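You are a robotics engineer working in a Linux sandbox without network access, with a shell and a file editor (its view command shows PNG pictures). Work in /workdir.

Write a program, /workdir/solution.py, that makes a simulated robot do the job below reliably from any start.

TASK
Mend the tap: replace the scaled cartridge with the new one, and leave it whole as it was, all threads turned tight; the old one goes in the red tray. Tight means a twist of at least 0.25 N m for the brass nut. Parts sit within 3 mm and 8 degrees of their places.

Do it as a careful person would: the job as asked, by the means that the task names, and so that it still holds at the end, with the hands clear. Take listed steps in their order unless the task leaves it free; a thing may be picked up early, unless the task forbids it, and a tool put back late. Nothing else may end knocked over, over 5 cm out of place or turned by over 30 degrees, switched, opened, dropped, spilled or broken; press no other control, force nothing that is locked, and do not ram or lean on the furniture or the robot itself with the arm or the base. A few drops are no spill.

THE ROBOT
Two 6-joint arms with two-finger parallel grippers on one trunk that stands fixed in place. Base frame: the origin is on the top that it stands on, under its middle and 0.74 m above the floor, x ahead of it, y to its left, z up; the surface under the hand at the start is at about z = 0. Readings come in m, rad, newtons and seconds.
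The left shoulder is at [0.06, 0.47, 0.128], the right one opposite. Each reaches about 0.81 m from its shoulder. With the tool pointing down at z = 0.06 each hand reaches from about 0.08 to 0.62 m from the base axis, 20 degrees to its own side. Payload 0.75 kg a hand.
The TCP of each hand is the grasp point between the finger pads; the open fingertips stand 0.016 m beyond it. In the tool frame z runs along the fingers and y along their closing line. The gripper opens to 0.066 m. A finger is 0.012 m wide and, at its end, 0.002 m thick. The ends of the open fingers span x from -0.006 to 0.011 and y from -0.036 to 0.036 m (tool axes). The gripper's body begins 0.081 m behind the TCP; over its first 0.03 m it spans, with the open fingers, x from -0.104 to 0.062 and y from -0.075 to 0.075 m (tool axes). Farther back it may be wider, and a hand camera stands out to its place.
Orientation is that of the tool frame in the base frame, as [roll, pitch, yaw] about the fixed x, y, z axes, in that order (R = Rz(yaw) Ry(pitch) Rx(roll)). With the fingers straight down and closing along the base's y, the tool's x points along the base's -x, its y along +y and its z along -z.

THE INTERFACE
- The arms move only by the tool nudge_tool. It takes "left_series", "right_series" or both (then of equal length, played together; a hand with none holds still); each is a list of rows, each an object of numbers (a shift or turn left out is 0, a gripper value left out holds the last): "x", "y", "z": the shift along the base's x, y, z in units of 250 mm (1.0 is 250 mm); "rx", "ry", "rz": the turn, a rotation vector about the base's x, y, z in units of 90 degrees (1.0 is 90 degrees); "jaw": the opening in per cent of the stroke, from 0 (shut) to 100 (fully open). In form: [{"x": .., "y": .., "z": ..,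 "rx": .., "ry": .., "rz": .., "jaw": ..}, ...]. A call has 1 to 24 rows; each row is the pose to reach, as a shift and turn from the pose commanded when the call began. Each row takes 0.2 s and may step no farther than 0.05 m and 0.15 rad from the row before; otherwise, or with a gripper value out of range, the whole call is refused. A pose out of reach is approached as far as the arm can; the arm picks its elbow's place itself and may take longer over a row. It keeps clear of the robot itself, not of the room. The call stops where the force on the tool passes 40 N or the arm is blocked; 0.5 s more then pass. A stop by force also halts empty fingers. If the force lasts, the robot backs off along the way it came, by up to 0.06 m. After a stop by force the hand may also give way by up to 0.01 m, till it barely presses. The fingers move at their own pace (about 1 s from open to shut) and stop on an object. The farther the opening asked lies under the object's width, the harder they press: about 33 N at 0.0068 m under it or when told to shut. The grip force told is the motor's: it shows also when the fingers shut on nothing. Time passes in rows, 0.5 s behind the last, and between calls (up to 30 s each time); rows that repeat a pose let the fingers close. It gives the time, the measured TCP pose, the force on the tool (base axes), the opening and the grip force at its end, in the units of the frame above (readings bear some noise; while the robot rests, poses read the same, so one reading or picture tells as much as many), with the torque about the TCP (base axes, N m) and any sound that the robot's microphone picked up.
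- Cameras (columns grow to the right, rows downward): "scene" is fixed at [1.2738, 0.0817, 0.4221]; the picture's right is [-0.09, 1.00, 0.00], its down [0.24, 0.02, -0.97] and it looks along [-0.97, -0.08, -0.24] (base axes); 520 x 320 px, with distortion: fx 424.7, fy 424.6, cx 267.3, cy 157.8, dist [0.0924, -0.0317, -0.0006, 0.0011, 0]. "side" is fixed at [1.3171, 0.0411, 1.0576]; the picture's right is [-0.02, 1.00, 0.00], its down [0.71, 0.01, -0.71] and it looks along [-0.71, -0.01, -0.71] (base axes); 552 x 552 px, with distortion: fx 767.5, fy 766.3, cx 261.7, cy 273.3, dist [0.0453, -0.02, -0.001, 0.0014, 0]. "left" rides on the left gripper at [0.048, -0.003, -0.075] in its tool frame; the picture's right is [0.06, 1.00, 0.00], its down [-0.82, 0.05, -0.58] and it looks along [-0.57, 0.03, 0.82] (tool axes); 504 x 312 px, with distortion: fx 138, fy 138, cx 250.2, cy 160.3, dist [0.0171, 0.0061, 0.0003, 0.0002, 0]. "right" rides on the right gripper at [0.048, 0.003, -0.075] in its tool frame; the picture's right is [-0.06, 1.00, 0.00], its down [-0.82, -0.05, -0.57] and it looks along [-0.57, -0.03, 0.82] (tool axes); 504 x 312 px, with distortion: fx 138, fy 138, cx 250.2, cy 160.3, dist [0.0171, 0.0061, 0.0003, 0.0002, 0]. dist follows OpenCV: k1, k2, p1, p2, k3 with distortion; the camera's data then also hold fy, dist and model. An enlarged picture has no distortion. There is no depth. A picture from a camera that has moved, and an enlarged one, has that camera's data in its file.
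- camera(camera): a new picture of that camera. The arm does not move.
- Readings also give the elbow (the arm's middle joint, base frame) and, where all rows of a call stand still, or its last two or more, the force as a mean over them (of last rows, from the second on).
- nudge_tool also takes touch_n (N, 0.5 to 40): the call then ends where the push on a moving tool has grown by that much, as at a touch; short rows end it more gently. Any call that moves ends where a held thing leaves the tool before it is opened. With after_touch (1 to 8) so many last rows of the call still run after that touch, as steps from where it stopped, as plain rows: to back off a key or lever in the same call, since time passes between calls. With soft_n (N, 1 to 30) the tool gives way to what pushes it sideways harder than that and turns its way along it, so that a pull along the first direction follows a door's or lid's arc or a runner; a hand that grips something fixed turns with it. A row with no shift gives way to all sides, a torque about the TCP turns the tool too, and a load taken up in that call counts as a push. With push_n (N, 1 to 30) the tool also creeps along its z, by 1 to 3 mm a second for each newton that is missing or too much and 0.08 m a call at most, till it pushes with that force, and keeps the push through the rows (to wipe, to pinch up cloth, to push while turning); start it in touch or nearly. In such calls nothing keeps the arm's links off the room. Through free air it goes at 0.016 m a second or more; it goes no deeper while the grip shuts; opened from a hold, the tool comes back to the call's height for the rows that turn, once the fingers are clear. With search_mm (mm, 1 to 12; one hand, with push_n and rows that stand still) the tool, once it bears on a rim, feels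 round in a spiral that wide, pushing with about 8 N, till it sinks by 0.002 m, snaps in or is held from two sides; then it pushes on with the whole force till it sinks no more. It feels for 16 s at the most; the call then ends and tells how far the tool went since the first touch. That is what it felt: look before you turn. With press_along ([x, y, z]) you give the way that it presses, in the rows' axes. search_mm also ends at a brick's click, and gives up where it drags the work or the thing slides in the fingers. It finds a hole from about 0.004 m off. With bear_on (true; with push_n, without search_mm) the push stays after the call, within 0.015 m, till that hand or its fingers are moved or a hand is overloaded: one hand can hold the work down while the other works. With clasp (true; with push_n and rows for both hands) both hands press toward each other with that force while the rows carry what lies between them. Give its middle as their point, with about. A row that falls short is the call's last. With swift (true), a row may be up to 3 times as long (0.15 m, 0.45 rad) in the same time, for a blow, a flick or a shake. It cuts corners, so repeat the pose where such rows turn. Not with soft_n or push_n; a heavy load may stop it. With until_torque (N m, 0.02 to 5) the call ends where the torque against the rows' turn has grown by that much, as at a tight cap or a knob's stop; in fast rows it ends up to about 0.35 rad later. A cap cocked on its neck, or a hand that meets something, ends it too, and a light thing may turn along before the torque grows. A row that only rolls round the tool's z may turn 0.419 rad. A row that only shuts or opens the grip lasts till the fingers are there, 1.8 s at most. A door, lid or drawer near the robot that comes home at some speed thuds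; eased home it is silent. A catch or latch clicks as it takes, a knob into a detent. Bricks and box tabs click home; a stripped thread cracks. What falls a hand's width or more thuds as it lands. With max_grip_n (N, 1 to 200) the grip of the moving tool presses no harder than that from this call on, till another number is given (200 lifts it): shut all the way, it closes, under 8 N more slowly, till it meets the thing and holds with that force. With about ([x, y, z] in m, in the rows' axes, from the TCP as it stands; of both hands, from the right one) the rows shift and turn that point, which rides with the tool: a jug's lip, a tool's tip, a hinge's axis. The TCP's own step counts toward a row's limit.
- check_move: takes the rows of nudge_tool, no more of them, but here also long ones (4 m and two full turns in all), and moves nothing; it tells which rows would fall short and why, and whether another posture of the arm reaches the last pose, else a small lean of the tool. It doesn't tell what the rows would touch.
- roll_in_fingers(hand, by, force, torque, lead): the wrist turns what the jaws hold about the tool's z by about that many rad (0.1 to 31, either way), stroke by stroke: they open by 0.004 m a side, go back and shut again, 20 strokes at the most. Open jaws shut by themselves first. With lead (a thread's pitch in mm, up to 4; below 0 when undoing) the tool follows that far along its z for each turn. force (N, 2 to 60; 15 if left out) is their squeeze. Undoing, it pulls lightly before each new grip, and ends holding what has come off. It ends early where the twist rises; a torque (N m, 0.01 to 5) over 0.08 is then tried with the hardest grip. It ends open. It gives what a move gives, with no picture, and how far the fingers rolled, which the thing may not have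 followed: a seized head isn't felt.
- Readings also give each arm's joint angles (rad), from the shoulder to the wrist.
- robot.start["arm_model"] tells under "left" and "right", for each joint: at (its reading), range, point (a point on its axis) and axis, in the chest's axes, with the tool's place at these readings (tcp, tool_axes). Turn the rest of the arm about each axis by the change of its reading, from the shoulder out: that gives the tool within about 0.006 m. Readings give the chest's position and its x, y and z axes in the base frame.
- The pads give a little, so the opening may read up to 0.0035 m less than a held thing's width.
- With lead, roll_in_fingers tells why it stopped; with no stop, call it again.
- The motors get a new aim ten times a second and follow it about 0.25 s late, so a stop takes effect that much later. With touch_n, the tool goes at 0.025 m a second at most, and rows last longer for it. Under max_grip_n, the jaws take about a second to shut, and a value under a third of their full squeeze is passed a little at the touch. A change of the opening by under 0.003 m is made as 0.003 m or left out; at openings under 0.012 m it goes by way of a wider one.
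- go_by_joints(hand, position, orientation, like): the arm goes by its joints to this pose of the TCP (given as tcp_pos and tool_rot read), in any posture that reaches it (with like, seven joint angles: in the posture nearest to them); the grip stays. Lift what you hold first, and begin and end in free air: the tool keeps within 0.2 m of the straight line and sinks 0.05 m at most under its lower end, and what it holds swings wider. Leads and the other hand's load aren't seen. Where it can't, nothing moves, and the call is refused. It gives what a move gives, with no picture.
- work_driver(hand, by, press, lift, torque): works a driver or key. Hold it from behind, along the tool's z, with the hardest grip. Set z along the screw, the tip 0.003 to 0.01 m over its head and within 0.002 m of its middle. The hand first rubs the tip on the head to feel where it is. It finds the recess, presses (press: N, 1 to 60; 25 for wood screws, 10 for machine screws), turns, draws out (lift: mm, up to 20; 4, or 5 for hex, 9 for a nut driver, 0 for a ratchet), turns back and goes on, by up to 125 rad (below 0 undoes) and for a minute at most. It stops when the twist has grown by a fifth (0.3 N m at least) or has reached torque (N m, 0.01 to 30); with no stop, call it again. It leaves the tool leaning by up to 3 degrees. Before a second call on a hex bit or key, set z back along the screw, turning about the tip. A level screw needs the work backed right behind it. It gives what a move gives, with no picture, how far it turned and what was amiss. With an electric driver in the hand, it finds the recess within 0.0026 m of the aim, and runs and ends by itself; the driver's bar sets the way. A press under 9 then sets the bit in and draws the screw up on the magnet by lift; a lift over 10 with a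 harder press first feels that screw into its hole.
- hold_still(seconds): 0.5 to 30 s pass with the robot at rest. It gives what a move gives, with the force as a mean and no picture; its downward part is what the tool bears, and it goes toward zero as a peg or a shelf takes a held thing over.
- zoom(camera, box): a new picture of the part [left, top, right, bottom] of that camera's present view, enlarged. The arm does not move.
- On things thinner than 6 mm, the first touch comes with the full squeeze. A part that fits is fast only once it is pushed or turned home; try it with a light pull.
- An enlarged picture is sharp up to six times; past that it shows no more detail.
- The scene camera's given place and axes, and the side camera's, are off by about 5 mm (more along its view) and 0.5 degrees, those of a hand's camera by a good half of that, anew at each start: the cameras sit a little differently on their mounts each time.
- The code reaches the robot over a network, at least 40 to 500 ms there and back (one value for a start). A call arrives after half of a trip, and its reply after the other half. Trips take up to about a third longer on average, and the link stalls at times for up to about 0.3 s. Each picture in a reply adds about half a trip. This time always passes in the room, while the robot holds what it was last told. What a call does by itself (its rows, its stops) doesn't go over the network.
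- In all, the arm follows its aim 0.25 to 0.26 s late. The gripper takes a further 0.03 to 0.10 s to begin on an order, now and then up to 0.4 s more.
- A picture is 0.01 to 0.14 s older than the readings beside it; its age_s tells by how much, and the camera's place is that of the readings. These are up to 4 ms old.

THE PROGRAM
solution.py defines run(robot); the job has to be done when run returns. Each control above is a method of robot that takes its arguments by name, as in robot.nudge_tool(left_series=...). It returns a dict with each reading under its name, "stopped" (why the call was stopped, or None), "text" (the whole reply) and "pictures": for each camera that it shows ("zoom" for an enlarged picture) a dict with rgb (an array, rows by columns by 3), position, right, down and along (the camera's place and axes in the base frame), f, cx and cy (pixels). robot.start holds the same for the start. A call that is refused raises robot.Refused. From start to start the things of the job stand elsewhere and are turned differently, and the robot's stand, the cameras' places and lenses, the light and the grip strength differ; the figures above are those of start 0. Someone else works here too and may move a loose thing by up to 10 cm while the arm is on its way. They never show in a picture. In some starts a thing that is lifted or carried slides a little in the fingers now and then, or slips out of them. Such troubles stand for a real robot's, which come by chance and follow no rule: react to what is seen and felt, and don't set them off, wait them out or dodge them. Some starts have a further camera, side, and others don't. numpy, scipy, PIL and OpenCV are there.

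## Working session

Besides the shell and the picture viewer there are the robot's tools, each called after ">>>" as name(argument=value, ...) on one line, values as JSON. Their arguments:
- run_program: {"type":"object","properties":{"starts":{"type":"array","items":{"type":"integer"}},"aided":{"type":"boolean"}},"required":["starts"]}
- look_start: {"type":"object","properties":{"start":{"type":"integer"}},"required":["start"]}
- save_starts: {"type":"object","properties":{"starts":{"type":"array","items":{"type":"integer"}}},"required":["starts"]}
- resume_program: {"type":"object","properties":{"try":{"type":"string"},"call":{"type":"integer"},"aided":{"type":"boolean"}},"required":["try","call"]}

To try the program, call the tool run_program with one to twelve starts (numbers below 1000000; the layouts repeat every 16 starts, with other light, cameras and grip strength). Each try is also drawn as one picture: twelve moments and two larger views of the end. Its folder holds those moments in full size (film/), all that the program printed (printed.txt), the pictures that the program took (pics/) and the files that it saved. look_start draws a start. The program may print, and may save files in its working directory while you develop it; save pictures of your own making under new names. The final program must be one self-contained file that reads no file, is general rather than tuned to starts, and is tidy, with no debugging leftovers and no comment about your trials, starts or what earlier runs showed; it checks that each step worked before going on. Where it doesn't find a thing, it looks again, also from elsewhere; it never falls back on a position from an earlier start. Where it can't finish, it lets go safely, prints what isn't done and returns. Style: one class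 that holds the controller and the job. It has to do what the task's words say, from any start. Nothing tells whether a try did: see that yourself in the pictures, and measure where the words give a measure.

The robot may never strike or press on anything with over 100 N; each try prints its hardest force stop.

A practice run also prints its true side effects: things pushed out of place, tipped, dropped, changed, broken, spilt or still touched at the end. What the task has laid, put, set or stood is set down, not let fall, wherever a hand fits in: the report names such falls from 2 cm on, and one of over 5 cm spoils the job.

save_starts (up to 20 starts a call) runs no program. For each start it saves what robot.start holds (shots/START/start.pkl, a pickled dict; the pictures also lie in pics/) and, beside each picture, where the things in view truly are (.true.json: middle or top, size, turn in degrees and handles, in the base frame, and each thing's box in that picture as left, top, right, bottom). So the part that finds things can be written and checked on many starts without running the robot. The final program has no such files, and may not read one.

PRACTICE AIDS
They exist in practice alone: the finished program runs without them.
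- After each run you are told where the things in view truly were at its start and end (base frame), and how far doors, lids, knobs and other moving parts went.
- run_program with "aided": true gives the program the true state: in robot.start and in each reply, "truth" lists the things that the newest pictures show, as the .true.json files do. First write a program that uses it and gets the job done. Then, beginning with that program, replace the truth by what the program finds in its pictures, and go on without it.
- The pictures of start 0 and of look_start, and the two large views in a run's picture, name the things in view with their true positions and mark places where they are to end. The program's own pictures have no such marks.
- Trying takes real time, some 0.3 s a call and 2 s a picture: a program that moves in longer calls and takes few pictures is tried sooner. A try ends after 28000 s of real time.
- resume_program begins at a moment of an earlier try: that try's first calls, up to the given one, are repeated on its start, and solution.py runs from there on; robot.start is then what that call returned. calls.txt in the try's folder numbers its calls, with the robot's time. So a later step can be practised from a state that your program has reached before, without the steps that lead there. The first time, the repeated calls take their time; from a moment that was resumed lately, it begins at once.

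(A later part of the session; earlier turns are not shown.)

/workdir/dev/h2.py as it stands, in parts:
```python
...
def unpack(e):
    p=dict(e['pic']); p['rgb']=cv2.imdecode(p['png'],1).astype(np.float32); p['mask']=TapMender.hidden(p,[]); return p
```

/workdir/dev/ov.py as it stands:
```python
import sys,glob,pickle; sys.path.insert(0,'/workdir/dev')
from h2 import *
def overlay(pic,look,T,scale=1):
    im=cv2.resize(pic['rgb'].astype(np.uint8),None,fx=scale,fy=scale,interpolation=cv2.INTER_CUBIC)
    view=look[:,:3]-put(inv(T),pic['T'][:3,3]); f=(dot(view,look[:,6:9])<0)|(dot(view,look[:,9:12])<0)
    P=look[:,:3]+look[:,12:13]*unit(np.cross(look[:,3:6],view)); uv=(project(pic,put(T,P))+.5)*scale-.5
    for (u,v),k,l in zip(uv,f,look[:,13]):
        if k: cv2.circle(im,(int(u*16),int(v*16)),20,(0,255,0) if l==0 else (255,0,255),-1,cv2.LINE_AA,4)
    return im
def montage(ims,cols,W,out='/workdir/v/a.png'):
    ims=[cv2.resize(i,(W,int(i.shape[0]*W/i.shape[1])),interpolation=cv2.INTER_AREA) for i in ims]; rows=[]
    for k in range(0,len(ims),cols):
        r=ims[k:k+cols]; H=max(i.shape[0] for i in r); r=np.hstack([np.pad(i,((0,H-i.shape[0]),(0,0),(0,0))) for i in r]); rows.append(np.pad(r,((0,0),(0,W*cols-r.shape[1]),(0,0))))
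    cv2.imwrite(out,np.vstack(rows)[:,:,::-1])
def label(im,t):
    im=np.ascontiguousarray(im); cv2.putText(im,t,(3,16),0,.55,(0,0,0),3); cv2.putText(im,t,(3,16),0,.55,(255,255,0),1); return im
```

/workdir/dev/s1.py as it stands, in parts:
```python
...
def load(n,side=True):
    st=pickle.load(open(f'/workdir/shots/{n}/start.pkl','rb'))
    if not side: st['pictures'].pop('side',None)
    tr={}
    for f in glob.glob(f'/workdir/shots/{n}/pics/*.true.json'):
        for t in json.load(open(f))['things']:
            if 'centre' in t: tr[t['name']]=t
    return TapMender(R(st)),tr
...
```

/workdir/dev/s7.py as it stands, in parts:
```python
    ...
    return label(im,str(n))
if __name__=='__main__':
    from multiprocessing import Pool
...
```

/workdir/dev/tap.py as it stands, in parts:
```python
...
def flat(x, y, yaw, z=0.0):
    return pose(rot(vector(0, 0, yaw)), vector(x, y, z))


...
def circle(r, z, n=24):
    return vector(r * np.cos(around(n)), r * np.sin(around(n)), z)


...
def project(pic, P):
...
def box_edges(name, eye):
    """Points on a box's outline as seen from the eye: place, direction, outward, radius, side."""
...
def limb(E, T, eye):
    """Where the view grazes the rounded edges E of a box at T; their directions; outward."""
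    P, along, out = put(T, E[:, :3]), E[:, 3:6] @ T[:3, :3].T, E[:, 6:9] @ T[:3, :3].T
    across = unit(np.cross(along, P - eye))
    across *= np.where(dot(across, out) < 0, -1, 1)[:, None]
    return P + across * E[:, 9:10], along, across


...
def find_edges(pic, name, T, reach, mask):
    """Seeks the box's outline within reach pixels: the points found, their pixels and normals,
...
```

```bash
cd /workdir; cut -c1-190 runs/027_start0/printed.txt | head -150
```

```text
[0 0s] ===== survey
[6 16s] reg  [-1.4  3.5 -0.6] [(85, 105), (73, 74), (42, 64)]
[11 31s]    plate err [ 0.2 -0.2] -0.0 yaw 135.0
[11 31s] ===== make_ready new cartridge
[14 37s] examine new cartridge 0.72 upright at [226.6 -55.9] -74 err [ 1.4  0.9 -2.6]
[14 37s]    plate err [ 0.2 -0.1] -0.0 yaw 135.0
[14 37s] ===== take_off lever
[23 66s] closed on lever r [  0.2   0.5 146.3] tilt [-0.1 -0.1] hd -0 F [-4.3, -5.3, -1.4] Mz 0.02 w 0.0453
[24 68s] TEXT nudge_tool ['heard: pop']
[25 68s] hold lever 0.52 d [-0.7  1.2] 0.3 err before [ 0.4 -0.   0.1] after [-0.4 -0.   1.5] tilt 1 est 1 WORSE
[28 78s] reg BAD [-0.1 -1.1  0.3] [(20, 22), (0, 12), (0, 0)]
[29 78s] hold lever 0.55 d [-0.4  1.4] 1.4 err before [ 0.1 -1.   0.3] after [-0.7 -1.   2.5] tilt 1 est 2 WORSE
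[30 82s] let go lever r [228.2  58.4  32.3] tilt [-0.1  0.5] hd -60 F [-0.7, -1.5, 12.4] Mz -0.05 w 0.0453
[33 87s]    plate err [ 0.2 -0.1] -0.0 yaw 135.0
[33 87s] ===== take_off dome
[40 104s] closed on dome r [ -0.5   0.2 112.4] tilt [-0.2 -8.8] hd -90 F [0.2, 0.7, 0.1] Mz 0.03 w 0.0552
[42 107s] hold dome 0.68 d [-1.8 -0.5] -2.6 err before [-0.2  0.6 -0.3] after [-1.2  0.6 -0.9] tilt 0 est 2
[46 116s] hold dome 0.76 d [-0.9  0.9] -1.3 err before [-1.  -0.4  0.3] after [-1.5 -0.4  1.2] tilt 2 est 1
[47 120s] let go dome r [123.9  75.6  33. ] tilt [-2.6 -4.4] hd -120 F [-1.6, -1.7, 5.5] Mz -0.04 w 0.0552
[50 125s]    plate err [-0. -0.] -0.1 yaw 135.0
[50 125s] ===== take_off nut
[63 154s] spin 5.68 r [  0.5   0.9 116.3] tilt [-0.1 -0.1] hd 72 F [-5.6, -4.7, -0.5] Mz -0.04 w 0.0487
[70 170s] spin 5.70 r [  0.5   0.4 115. ] tilt [-0.1  0.1] hd 72 F [1.9, 2.4, 3.9] Mz -0.04 w 0.049
[79 190s] spin 5.69 r [  0.3   0.2 114. ] tilt [-0.2  0. ] hd 72 F [4.2, 4.0, 7.4] Mz -0.09 w 0.0484
[86 206s] spin 5.69 r [  0.6   0.5 114.3] tilt [-0.1  0.4] hd 72 F [0.1, 0.5, 0.3] Mz -0.02 w 0.049
[98 233s] closed on nut r [  0.1   0.9 110.4] tilt [-0.1 -8.5] hd -90 F [0.7, 1.7, 1.0] Mz -0.03 w 0.049
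[100 236s] hold nut 0.89 d [ 0.2 -1. ] -0.8 err before [-0.5 -0.1  0.5] after [-0.2 -0.1 -0.5] tilt 0 est 1
[104 245s] hold nut 0.95 d [ 0.1 -0.4] 0.3 err before [-1.   0.6 -0.6] after [-1.   0.6 -1. ] tilt 1 est 1
[105 249s] let go nut r [186.4   8.   25.2] tilt [-3.9 -6.8] hd -120 F [-3.9, -4.8, 11.7] Mz -0.05 w 0.049
[108 254s]    plate err [0.1 0.2] -0.1 yaw 135.0
[108 254s] ===== take_off old cartridge
[115 268s] closed on old cartridge r [ -1.1   1.  136.4] tilt [-0.2 -8.5] hd -90 F [-1.1, -1.8, 0.2] Mz 0.03 w 0.0077
[117 271s] hold old cartridge 0.38 d [1.4 0.2] 3.3 err before [-0.4  0.5  0.2] after [-0.8  0.5  0.7] tilt 1 est 4
[121 279s] hold old cartridge 0.48 d [-0.2 -1.1] -3.3 err before [-0.7 -0.7  0.1] after [ 0.8 -0.7 -1.3] tilt 3 est 3
[122 282s] let go old cartridge r [-176.4   26.8   74.8] tilt [-4.4 -7.7] hd -120 F [-5.5, -2.8, 2.1] Mz -0.01 w 0.0077
[125 288s]    plate err [0.  0.5] -0.1 yaw 135.0
[125 288s] ===== put_on new cartridge
[129 296s] examine new cartridge 0.70 upright at [226.  -55.9] -72 err [ 1.8  1.2 -1.1]
[132 300s] examine new cartridge 0.69 upright at [226.  -55.8] -70 err [1.7 1.1 1.3]
[134 306s] closed on new cartridge r [225.1 -52.6  69.2] tilt [  8.6 -23.2] hd -69 F [2.7, 3.7, 0.8] Mz 0.0 w 0.0077
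[136 308s] hold new cartridge 0.46 d [0.9 1.3] 3.9 err before [-2.3 -1.4  0.9] after [-3.2 -1.4  3.2] tilt 1 est 4 WORSE
[140 317s] hold new cartridge 0.46 d [-0.   0.5] 2.0 err before [ 0.3 -0.1 -0.9] after [-0.7 -0.1  0.1] tilt 1 est 2
[143 321s] hold new cartridge 0.44 d [-0.1  0.3] 0.1 err before [-1.   1.  -0.2] after [-1.1  1.   0.2] tilt 2 est 0
[146 329s] lowered new cartridge high -0.2 r [  0.5   5.2 135.5] tilt [ -0.1 -27.2] hd -90 F [-0.4, 1.0, 1.6] Mz -0.05 w 0.0077
[153 348s] lowered new cartridge high 3.8 r [  5.9  -0.2 139.6] tilt [-26.6  -0.4] hd 180 F [-0.2, 0.0, 0.1] Mz 0.01 w 0.0077
[158 360s] lowered new cartridge high -0.1 r [  0.4   5.4 135.7] tilt [  0.2 -26.5] hd -90 F [-0.2, 0.0, -1.7] Mz -0.04 w 0.0077
[158 360s] let go new cartridge r [  0.4   5.4 135.7] tilt [  0.2 -26.5] hd -90 F [-0.2, 0.0, -1.7] Mz -0.04 w 0.0077
[161 366s]    plate err [0.1 0.6] -0.2 yaw 135.0
[161 366s] ===== put_on nut
/workdir/dev/tap.py:448: RuntimeWarning: invalid value encountered in divide
  score = rating(pics, look, place(tried), np.sqrt(cov[0, 0])) - doubt * (length((tried - first) / spread) ** 2)
[165 375s] examine nut 0.87 upright at [185.7   8. ] -135 err [1.4 0.8 0. ]
[168 378s] examine nut 0.91 upright at [185.8   8.5] -135 err [1.  0.5 0. ]
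[171 386s] closed on nut r [187.4  10.1  27.9] tilt [-11.8 -11.9] hd -135 F [0.6, 0.5, 0.3] Mz -0.03 w 0.0487
[173 387s] hold nut 0.97 d [-0.3 -1.4] 0.0 err before [-0.6  0.4  0.1] after [-0.9  0.4 -1.3] tilt 0 est 0
[177 397s] hold nut 0.93 d [-0.4  0.6] -0.4 err before [ 0.   0.8 -1.4] after [-0.4  0.8 -0.8] tilt 0 est 0
[181 402s] hold nut 0.93 d [-0.1  0.1] 0.0 err before [ 0.5  0.5 -1.1] after [ 0.4  0.5 -1. ] tilt 1 est 0
[183 408s] lowered nut high 1.3 r [  0.9   3.1 116.3] tilt [ -4.4 -15.5] hd -105 F [2.6, 1.3, -5.8] Mz 0.05 w 0.0484
[183 408s] let go nut r [  0.9   3.1 116.3] tilt [ -4.4 -15.5] hd -105 F [2.6, 1.3, -5.8] Mz 0.05 w 0.0484
[186 414s]    plate err [0.5 0.8] -0.4 yaw 135.0
[186 414s] ===== tighten_nut
[201 446s] spin -5.69 r [  0.5  -0.6 113.5] tilt [ 0.2 -0. ] hd 106 F [-0.8, -0.1, -0.8] Mz 0.02 w 0.0484
[209 465s] spin -5.70 r [  0.5  -0.9 113.6] tilt [ 0.1 -0.2] hd 106 F [4.1, 3.6, 3.7] Mz 0.02 w 0.0487
[217 484s] spin -5.69 r [  0.4   0.  112.3] tilt [0.1 0.1] hd 107 F [-0.6, -0.5, -0.5] Mz 0.06 w 0.0484
[224 500s] STOP nudge_tool stopped in row 12 (right hand): the torque grew by the amount asked; the commanded pose is
[224 500s] spin -2.46 r [  0.1   1.3 112.8] tilt [-0.2  0.4] hd -69 F [-1.5, -1.4, 0.1] Mz -0.48 w 0.0484
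[232 513s] STOP nudge_tool stopped in row 3 (right hand): the torque grew by the amount asked; the commanded pose is 
[232 513s] spin -0.13 r [  0.3   0.5 112.2] tilt [-0.   0.1] hd 65 F [1.0, 0.4, 1.2] Mz -0.42 w 0.0484
[236 520s]    plate err [-0.  1.] -0.3 yaw 135.0
[236 520s] ===== put_on dome
[240 531s] examine dome 0.04 upright at [130.3  84.2] -135 err [-43.6 -77.4   0. ] (elsewhere)
the dome isn't where it was; trying again
[244 540s] examine dome 0.76 upright at [155.2  -3.1] -135 err [1.1 1.5 0. ]
[250 559s] reg  [ 5.3 -6.7 -2.5] [(82, 95), (76, 74), (50, 52)]
[252 565s] reg  [-0.7 -1.6 -1. ] [(104, 107), (71, 69), (44, 56)]
[258 582s] reg BAD [-1.2  0.3  1.4] [(40, 72), (44, 76), (7, 26)]
[259 582s] examine dome 1.00 upright at [155.   -1.4] -22 err [-1.3  3.2  0. ] WRONG
[261 585s] reg BAD [0.4 0.  0.2] [(36, 70), (44, 76), (7, 26)]
[262 585s] examine dome 1.00 upright at [154.9  -1.3] -22 err [-2.3  3.7  0. ] WRONG
[264 591s] closed on dome l [155.3  -1.1  30.3] tilt [-0.  -0.1] hd -180 F [1.7, -3.0, 2.5] Mz 0.02 w 0.0552
[266 593s] hold dome 0.44 d [0.5 3.2] -2.0 err before [-0.1  1.3 -0.1] after [0.9 1.3 3.1] tilt 0 est 2 WORSE
[270 602s] hold dome 0.50 d [0.5 1.2] -3.3 err before [-2.8  1.7  0.8] after [-1.3  1.7  2.1] tilt 0 est 3
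[271 606s] let go dome l [132.6  73.8  30.7] tilt [2.3 2.4] hd -135 F [-3.5, 7.3, 0.9] Mz 0.01 w 0.0552
[280 626s] examine dome 0.50 upright at [132.8  77.9] -135 err [ 0.2 -0.2 -0. ]
[283 630s] examine dome 0.76 upright at [134.2  77. ] -135 err [-0.1  1.5 -0. ]
[286 637s] closed on dome r [134.   77.6  31.4] tilt [ 2.2 -8.4] hd -75 F [1.9, 3.0, 0.6] Mz -0.01 w 0.0549
[288 639s] hold dome 0.73 d [-2.3  1.4] -3.2 err before [-1.1  0.1  0.2] after [-2.6  0.1  1.5] tilt 0 est 3 WORSE
[292 648s] hold dome 0.71 d [-0.9  0.5] -2.9 err before [-0.4  0.7 -1. ] after [-0.5  0.7 -0.6] tilt 0 est 3
[296 653s] hold dome 0.75 d [-0.3  0. ] -0.4 err before [ 0.2  1.2 -0.3] after [ 0.   1.2 -0.3] tilt 2 est 1
[299 662s] lowered dome high 0.2 r [ -0.    1.4 112. ] tilt [-1.4 -5.5] hd -106 F [-0.9, 0.0, -0.6] Mz 0.01 w 0.0546
[299 662s] let go dome r [ -0.    1.4 112. ] tilt [-1.4 -5.5] hd -106 F [-0.9, 0.0, -0.6] Mz 0.01 w 0.0546
[302 667s]    plate err [0.  0.5] -0.5 yaw 135.0
[302 667s] ===== put_on lever
[305 675s] reg BAD [ 0.3  0.  -0.5] [(30, 33), (0, 18), (0, 0)]
[306 675s] examine lever 0.86 upright at [228.5  59. ] -60 err [ 0.9  1.4 -0.3]
[308 678s] reg BAD [ 0.1 -0.2 -0. ] [(27, 30), (0, 16), (0, 0)]
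[309 678s] examine lever 0.86 upright at [227.8  59.6] -60 err [ 1.   0.5 -0.1]
[313 688s] closed on lever r [227.6  59.8  29.6] tilt [ 0. -0.] hd -60 F [0.4, 3.2, 3.7] Mz -0.03 w 0.0453
[315 690s] hold lever 0.55 d [-1.1  1. ] 0.7 err before [-1.6 -1.1 -0.2] after [-2.9 -1.1  1.2] tilt 0 est 1 WORSE
[319 700s] hold lever 0.53 d [-1.9  1.7] -0.7 err before [-0.1 -0.7  0.1] after [-1.8 -0.7  1.4] tilt 1 est 1 WORSE
[323 705s] hold lever 0.54 d [-2.4  1.9] -1.3 err before [-0.6 -0.9 -0.7] after [-2.7 -0.9  0.4] tilt 0 est 1 WORSE
[325 711s] lowered lever high 1.8 r [ -0.1   0.2 145.3] tilt [ 0.1 -0.4] hd -0 F [-0.1, 1.4, -0.8] Mz -0.05 w 0.0453
[330 723s] STOP nudge_tool stopped in row 9 (right hand): the force on the tool passed its limit at 40 N (the reading
[330 723s] TEXT nudge_tool ['heard: snap']
[331 725s] let go lever r [  0.1   0.7 135. ] tilt [2.7 0.2] hd -1 F [4.5, 4.4, -2.7] Mz 0.02 w 0.0453
[334 730s]    plate err [1.  0.3] -0.3 yaw 135.0
[334 730s] ===== stand_aside
[337 739s]    plate err [1.  0.3] -0.3 yaw 135.0
The tap is mended.
[337 739s] end; cpu 24 s
```

View /workdir/runs/027_start0/film.png

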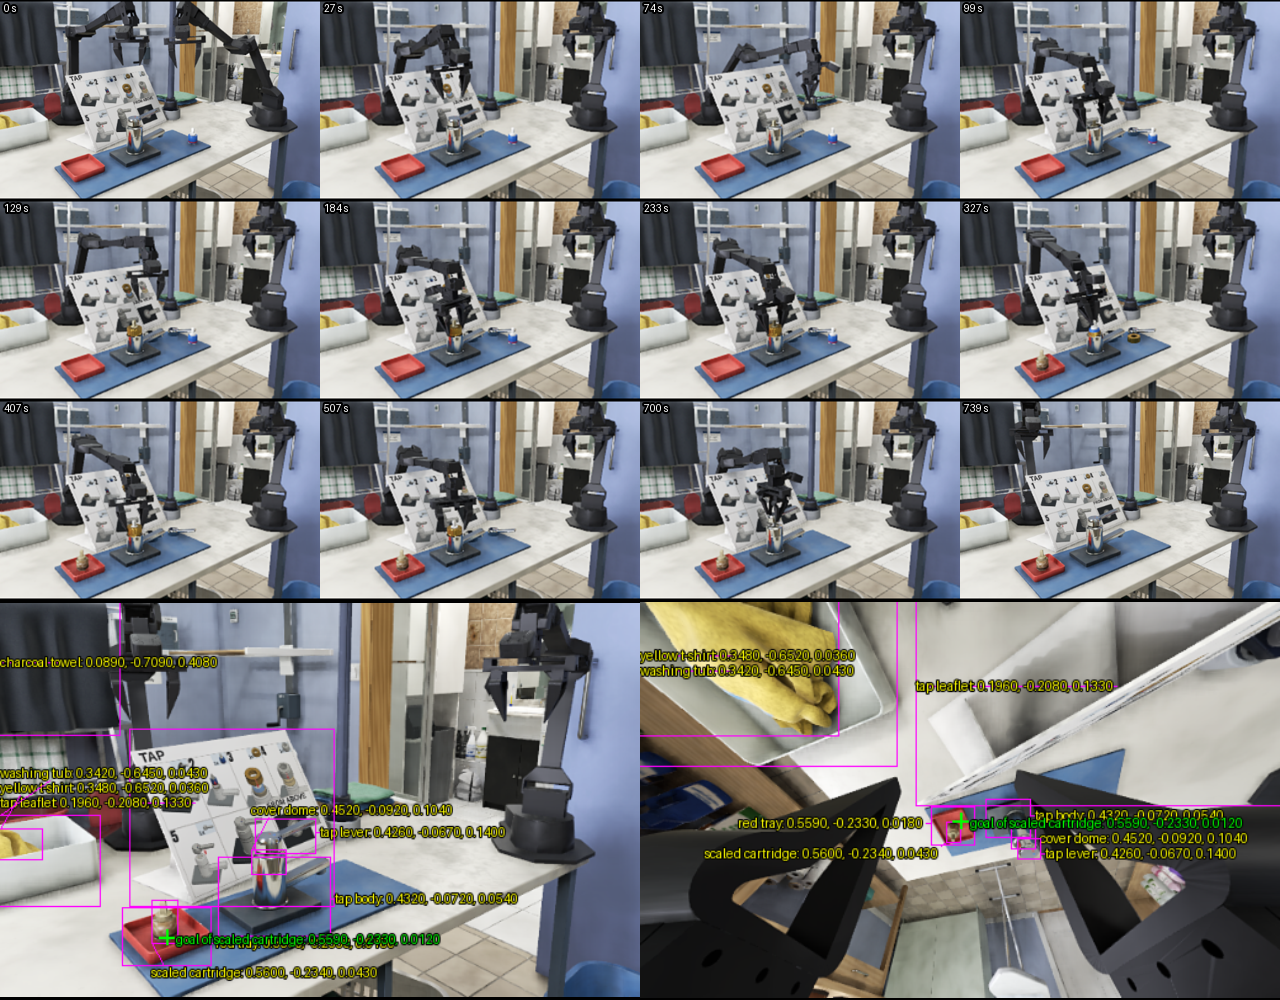

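```bash
cd /workdir/dev; cat > c1.py <<'E'
from ov import *
ims=[]
for run in ('027_start0','027_start5'):
    D=pickle.load(open(f'../runs/{run}/data.pkl','rb')); seen=set()
    for e in D:
        if e['kind']=='zoom' and e['held'] and (e['held'],e['pic']['camera']) not in seen:
            seen.add((e['held'],e['pic']['camera'])); p=unpack(e)
            ims.append(label(overlay(p,LOOKS[e['held']],p['tool']@e['hold'],1),f"{e['n']} {e['held']} {p['rgb'].shape}"))
print(D[5]['truth']['cover dome'],D[5]['truth']['tap body'])
montage(ims,3,640)
E
python3 c1.py
```

```text
{'name': 'cover dome', 'centre': [0.262, -0.099, 0.104], 'size': [0.056, 0.056, 0.032], 'yaw': 45.0, 'tilt': 0, 'foot_top_z': [0.088, 0.12]} {'name': 'tap body', 'centre': [0.281, -0.079, 0.054], 'size': [0.196, 0.11, 0.092], 'yaw': 45.0, 'tilt': 0, 'foot_top_z': [0.008, 0.1]}
```

View /workdir/v/a.png

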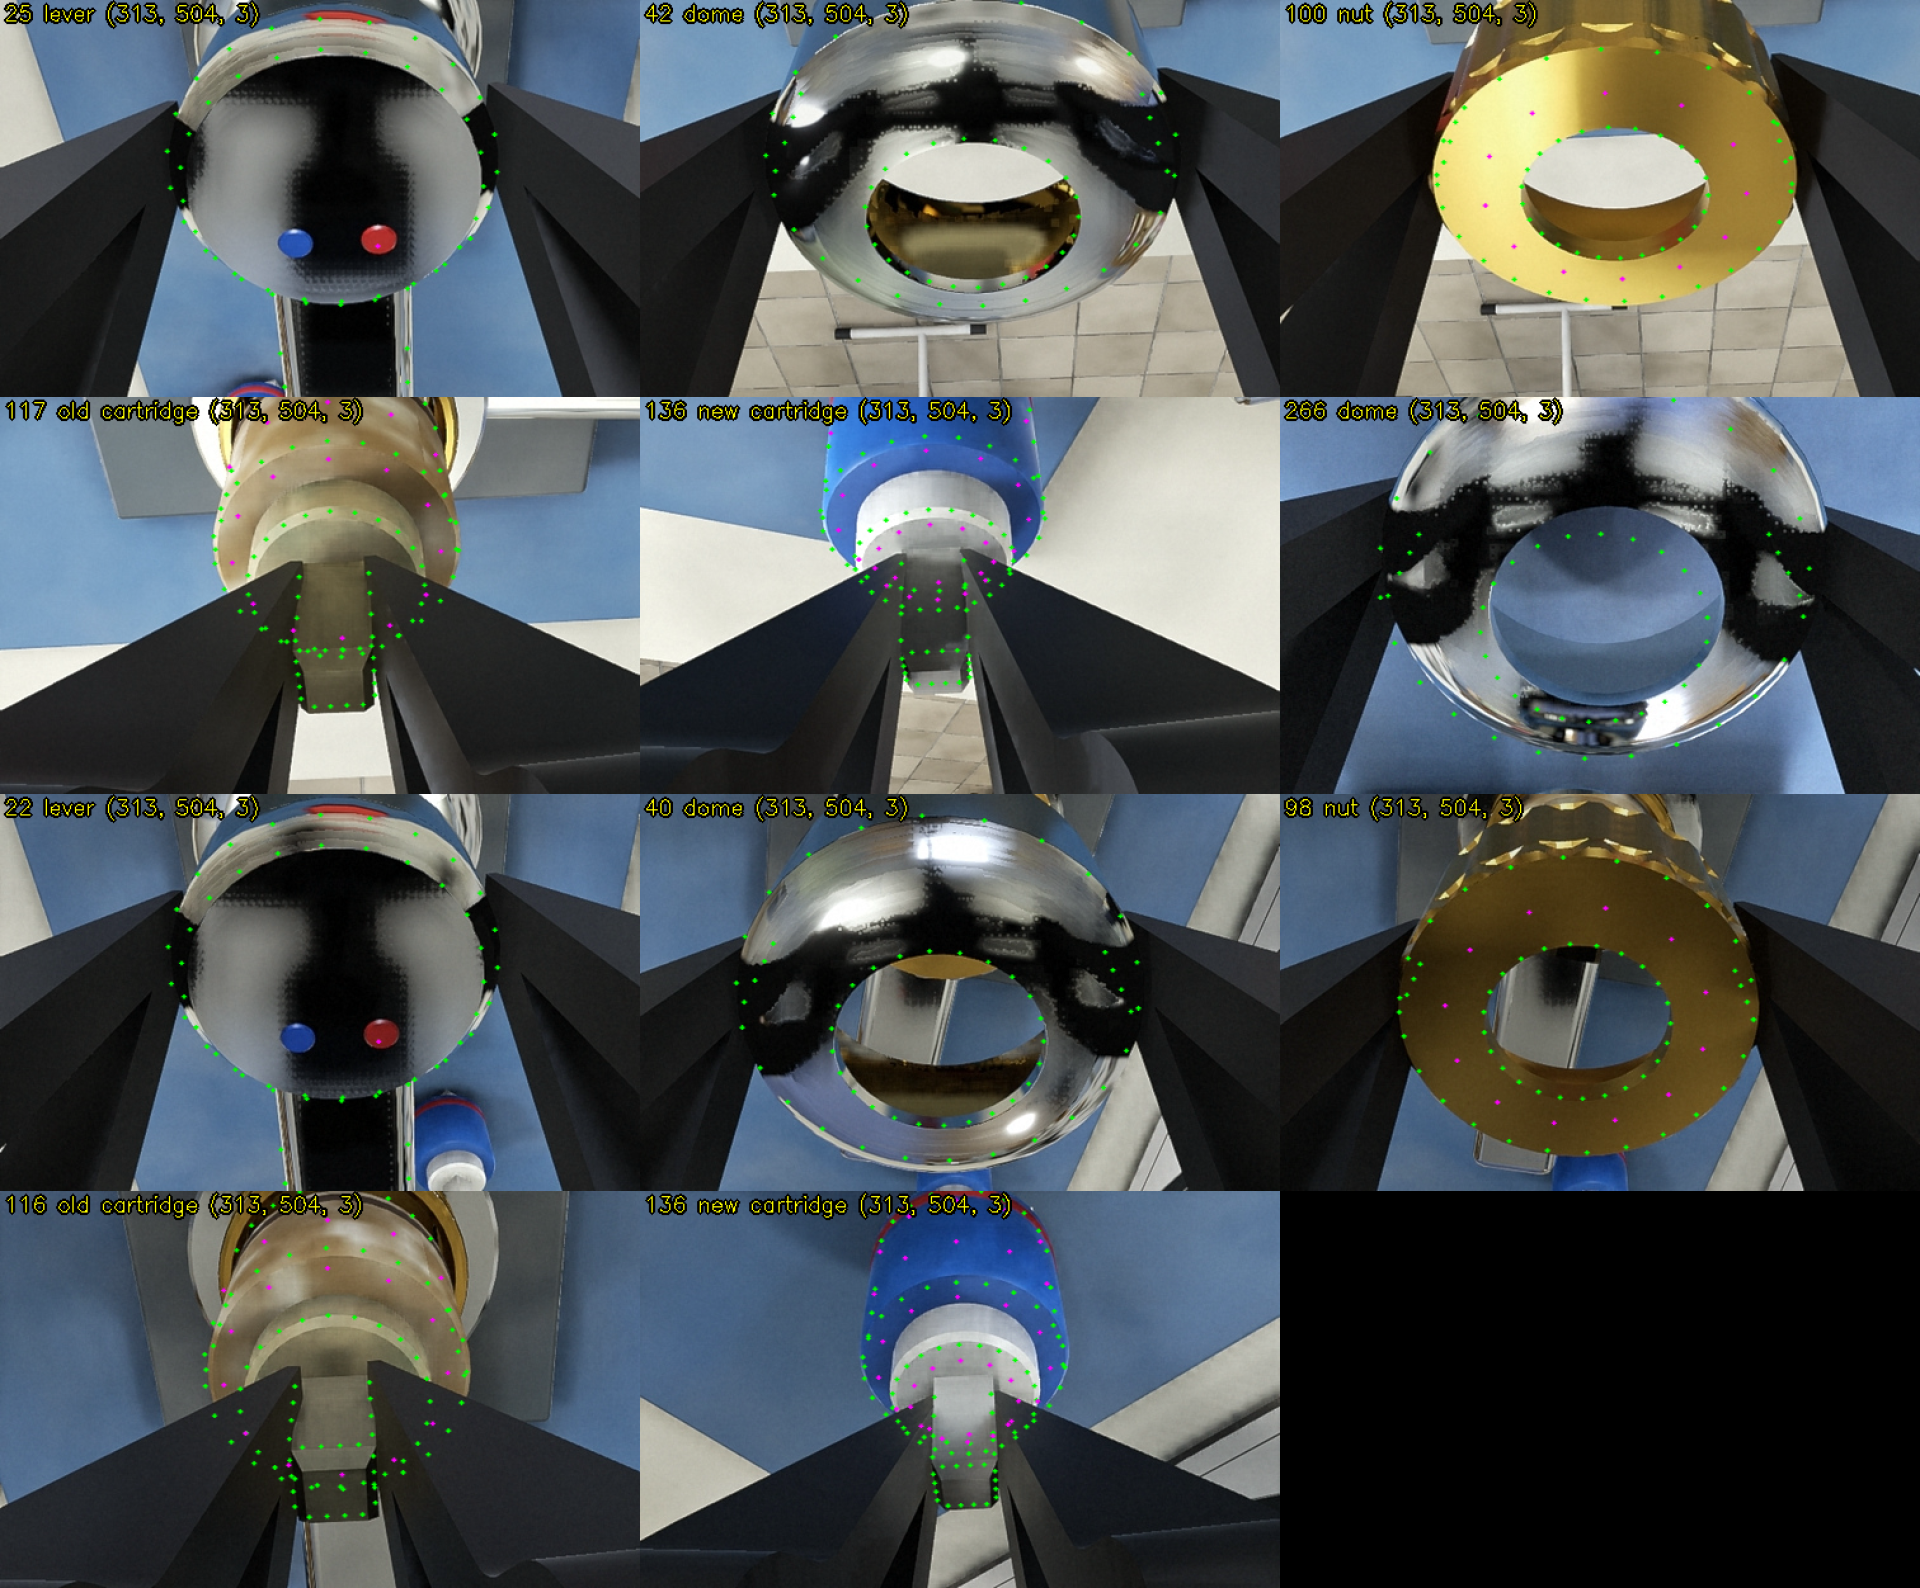

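```bash
cd /workdir/dev; cat > c2.py <<'E'
from ov import *
def edges_im(e,scale=2,reach=3):
    p=unpack(e); st=e['state']; im=cv2.resize(p['rgb'].astype(np.uint8),None,fx=scale,fy=scale,interpolation=cv2.INTER_CUBIC); txt=''
    for box in BOXES:
        T=flat(*st[AT[box]]); E=box_edges(box,put(inv(T),p['T'][:3,3])); P=limb(E,T,p['T'][:3,3])[0]
        for u,v in (project(p,P)+.5)*scale-.5:
            if abs(u)<3000 and abs(v)<3000: cv2.circle(im,(int(u*16),int(v*16)),12,(255,0,255),-1,cv2.LINE_AA,4)
        E,at,n,cnt=find_edges(p,box,T,reach,cv2.dilate(p['mask'],np.ones((5,5)))); txt+=f' {len(E)}/{cnt}'
        for u,v in (at+.5)*scale-.5: cv2.circle(im,(int(u*16),int(v*16)),16,(0,255,0),-1,cv2.LINE_AA,4)
    return label(im,f"{e['n']}"+txt)
if __name__=='__main__':
    ims=[]
    for a in sys.argv[1:]:
        run,ns=a.split(':'); D=pickle.load(open(f'../runs/{run}/data.pkl','rb'))
        ims+=[edges_im(e) for e in D if e['kind']=='wide' and str(e['n']) in ns.split(',')]
    montage(ims,2,1000)
E
grep BAD ../runs/027_start5/printed.txt; python3 c2.py 027_start0:28,258,305,252 027_start5:285,288
```

```text
[288 624s] reg BAD [ 0.2  0.4 -0. ] [(19, 19), (9, 26), (9, 34)]
```

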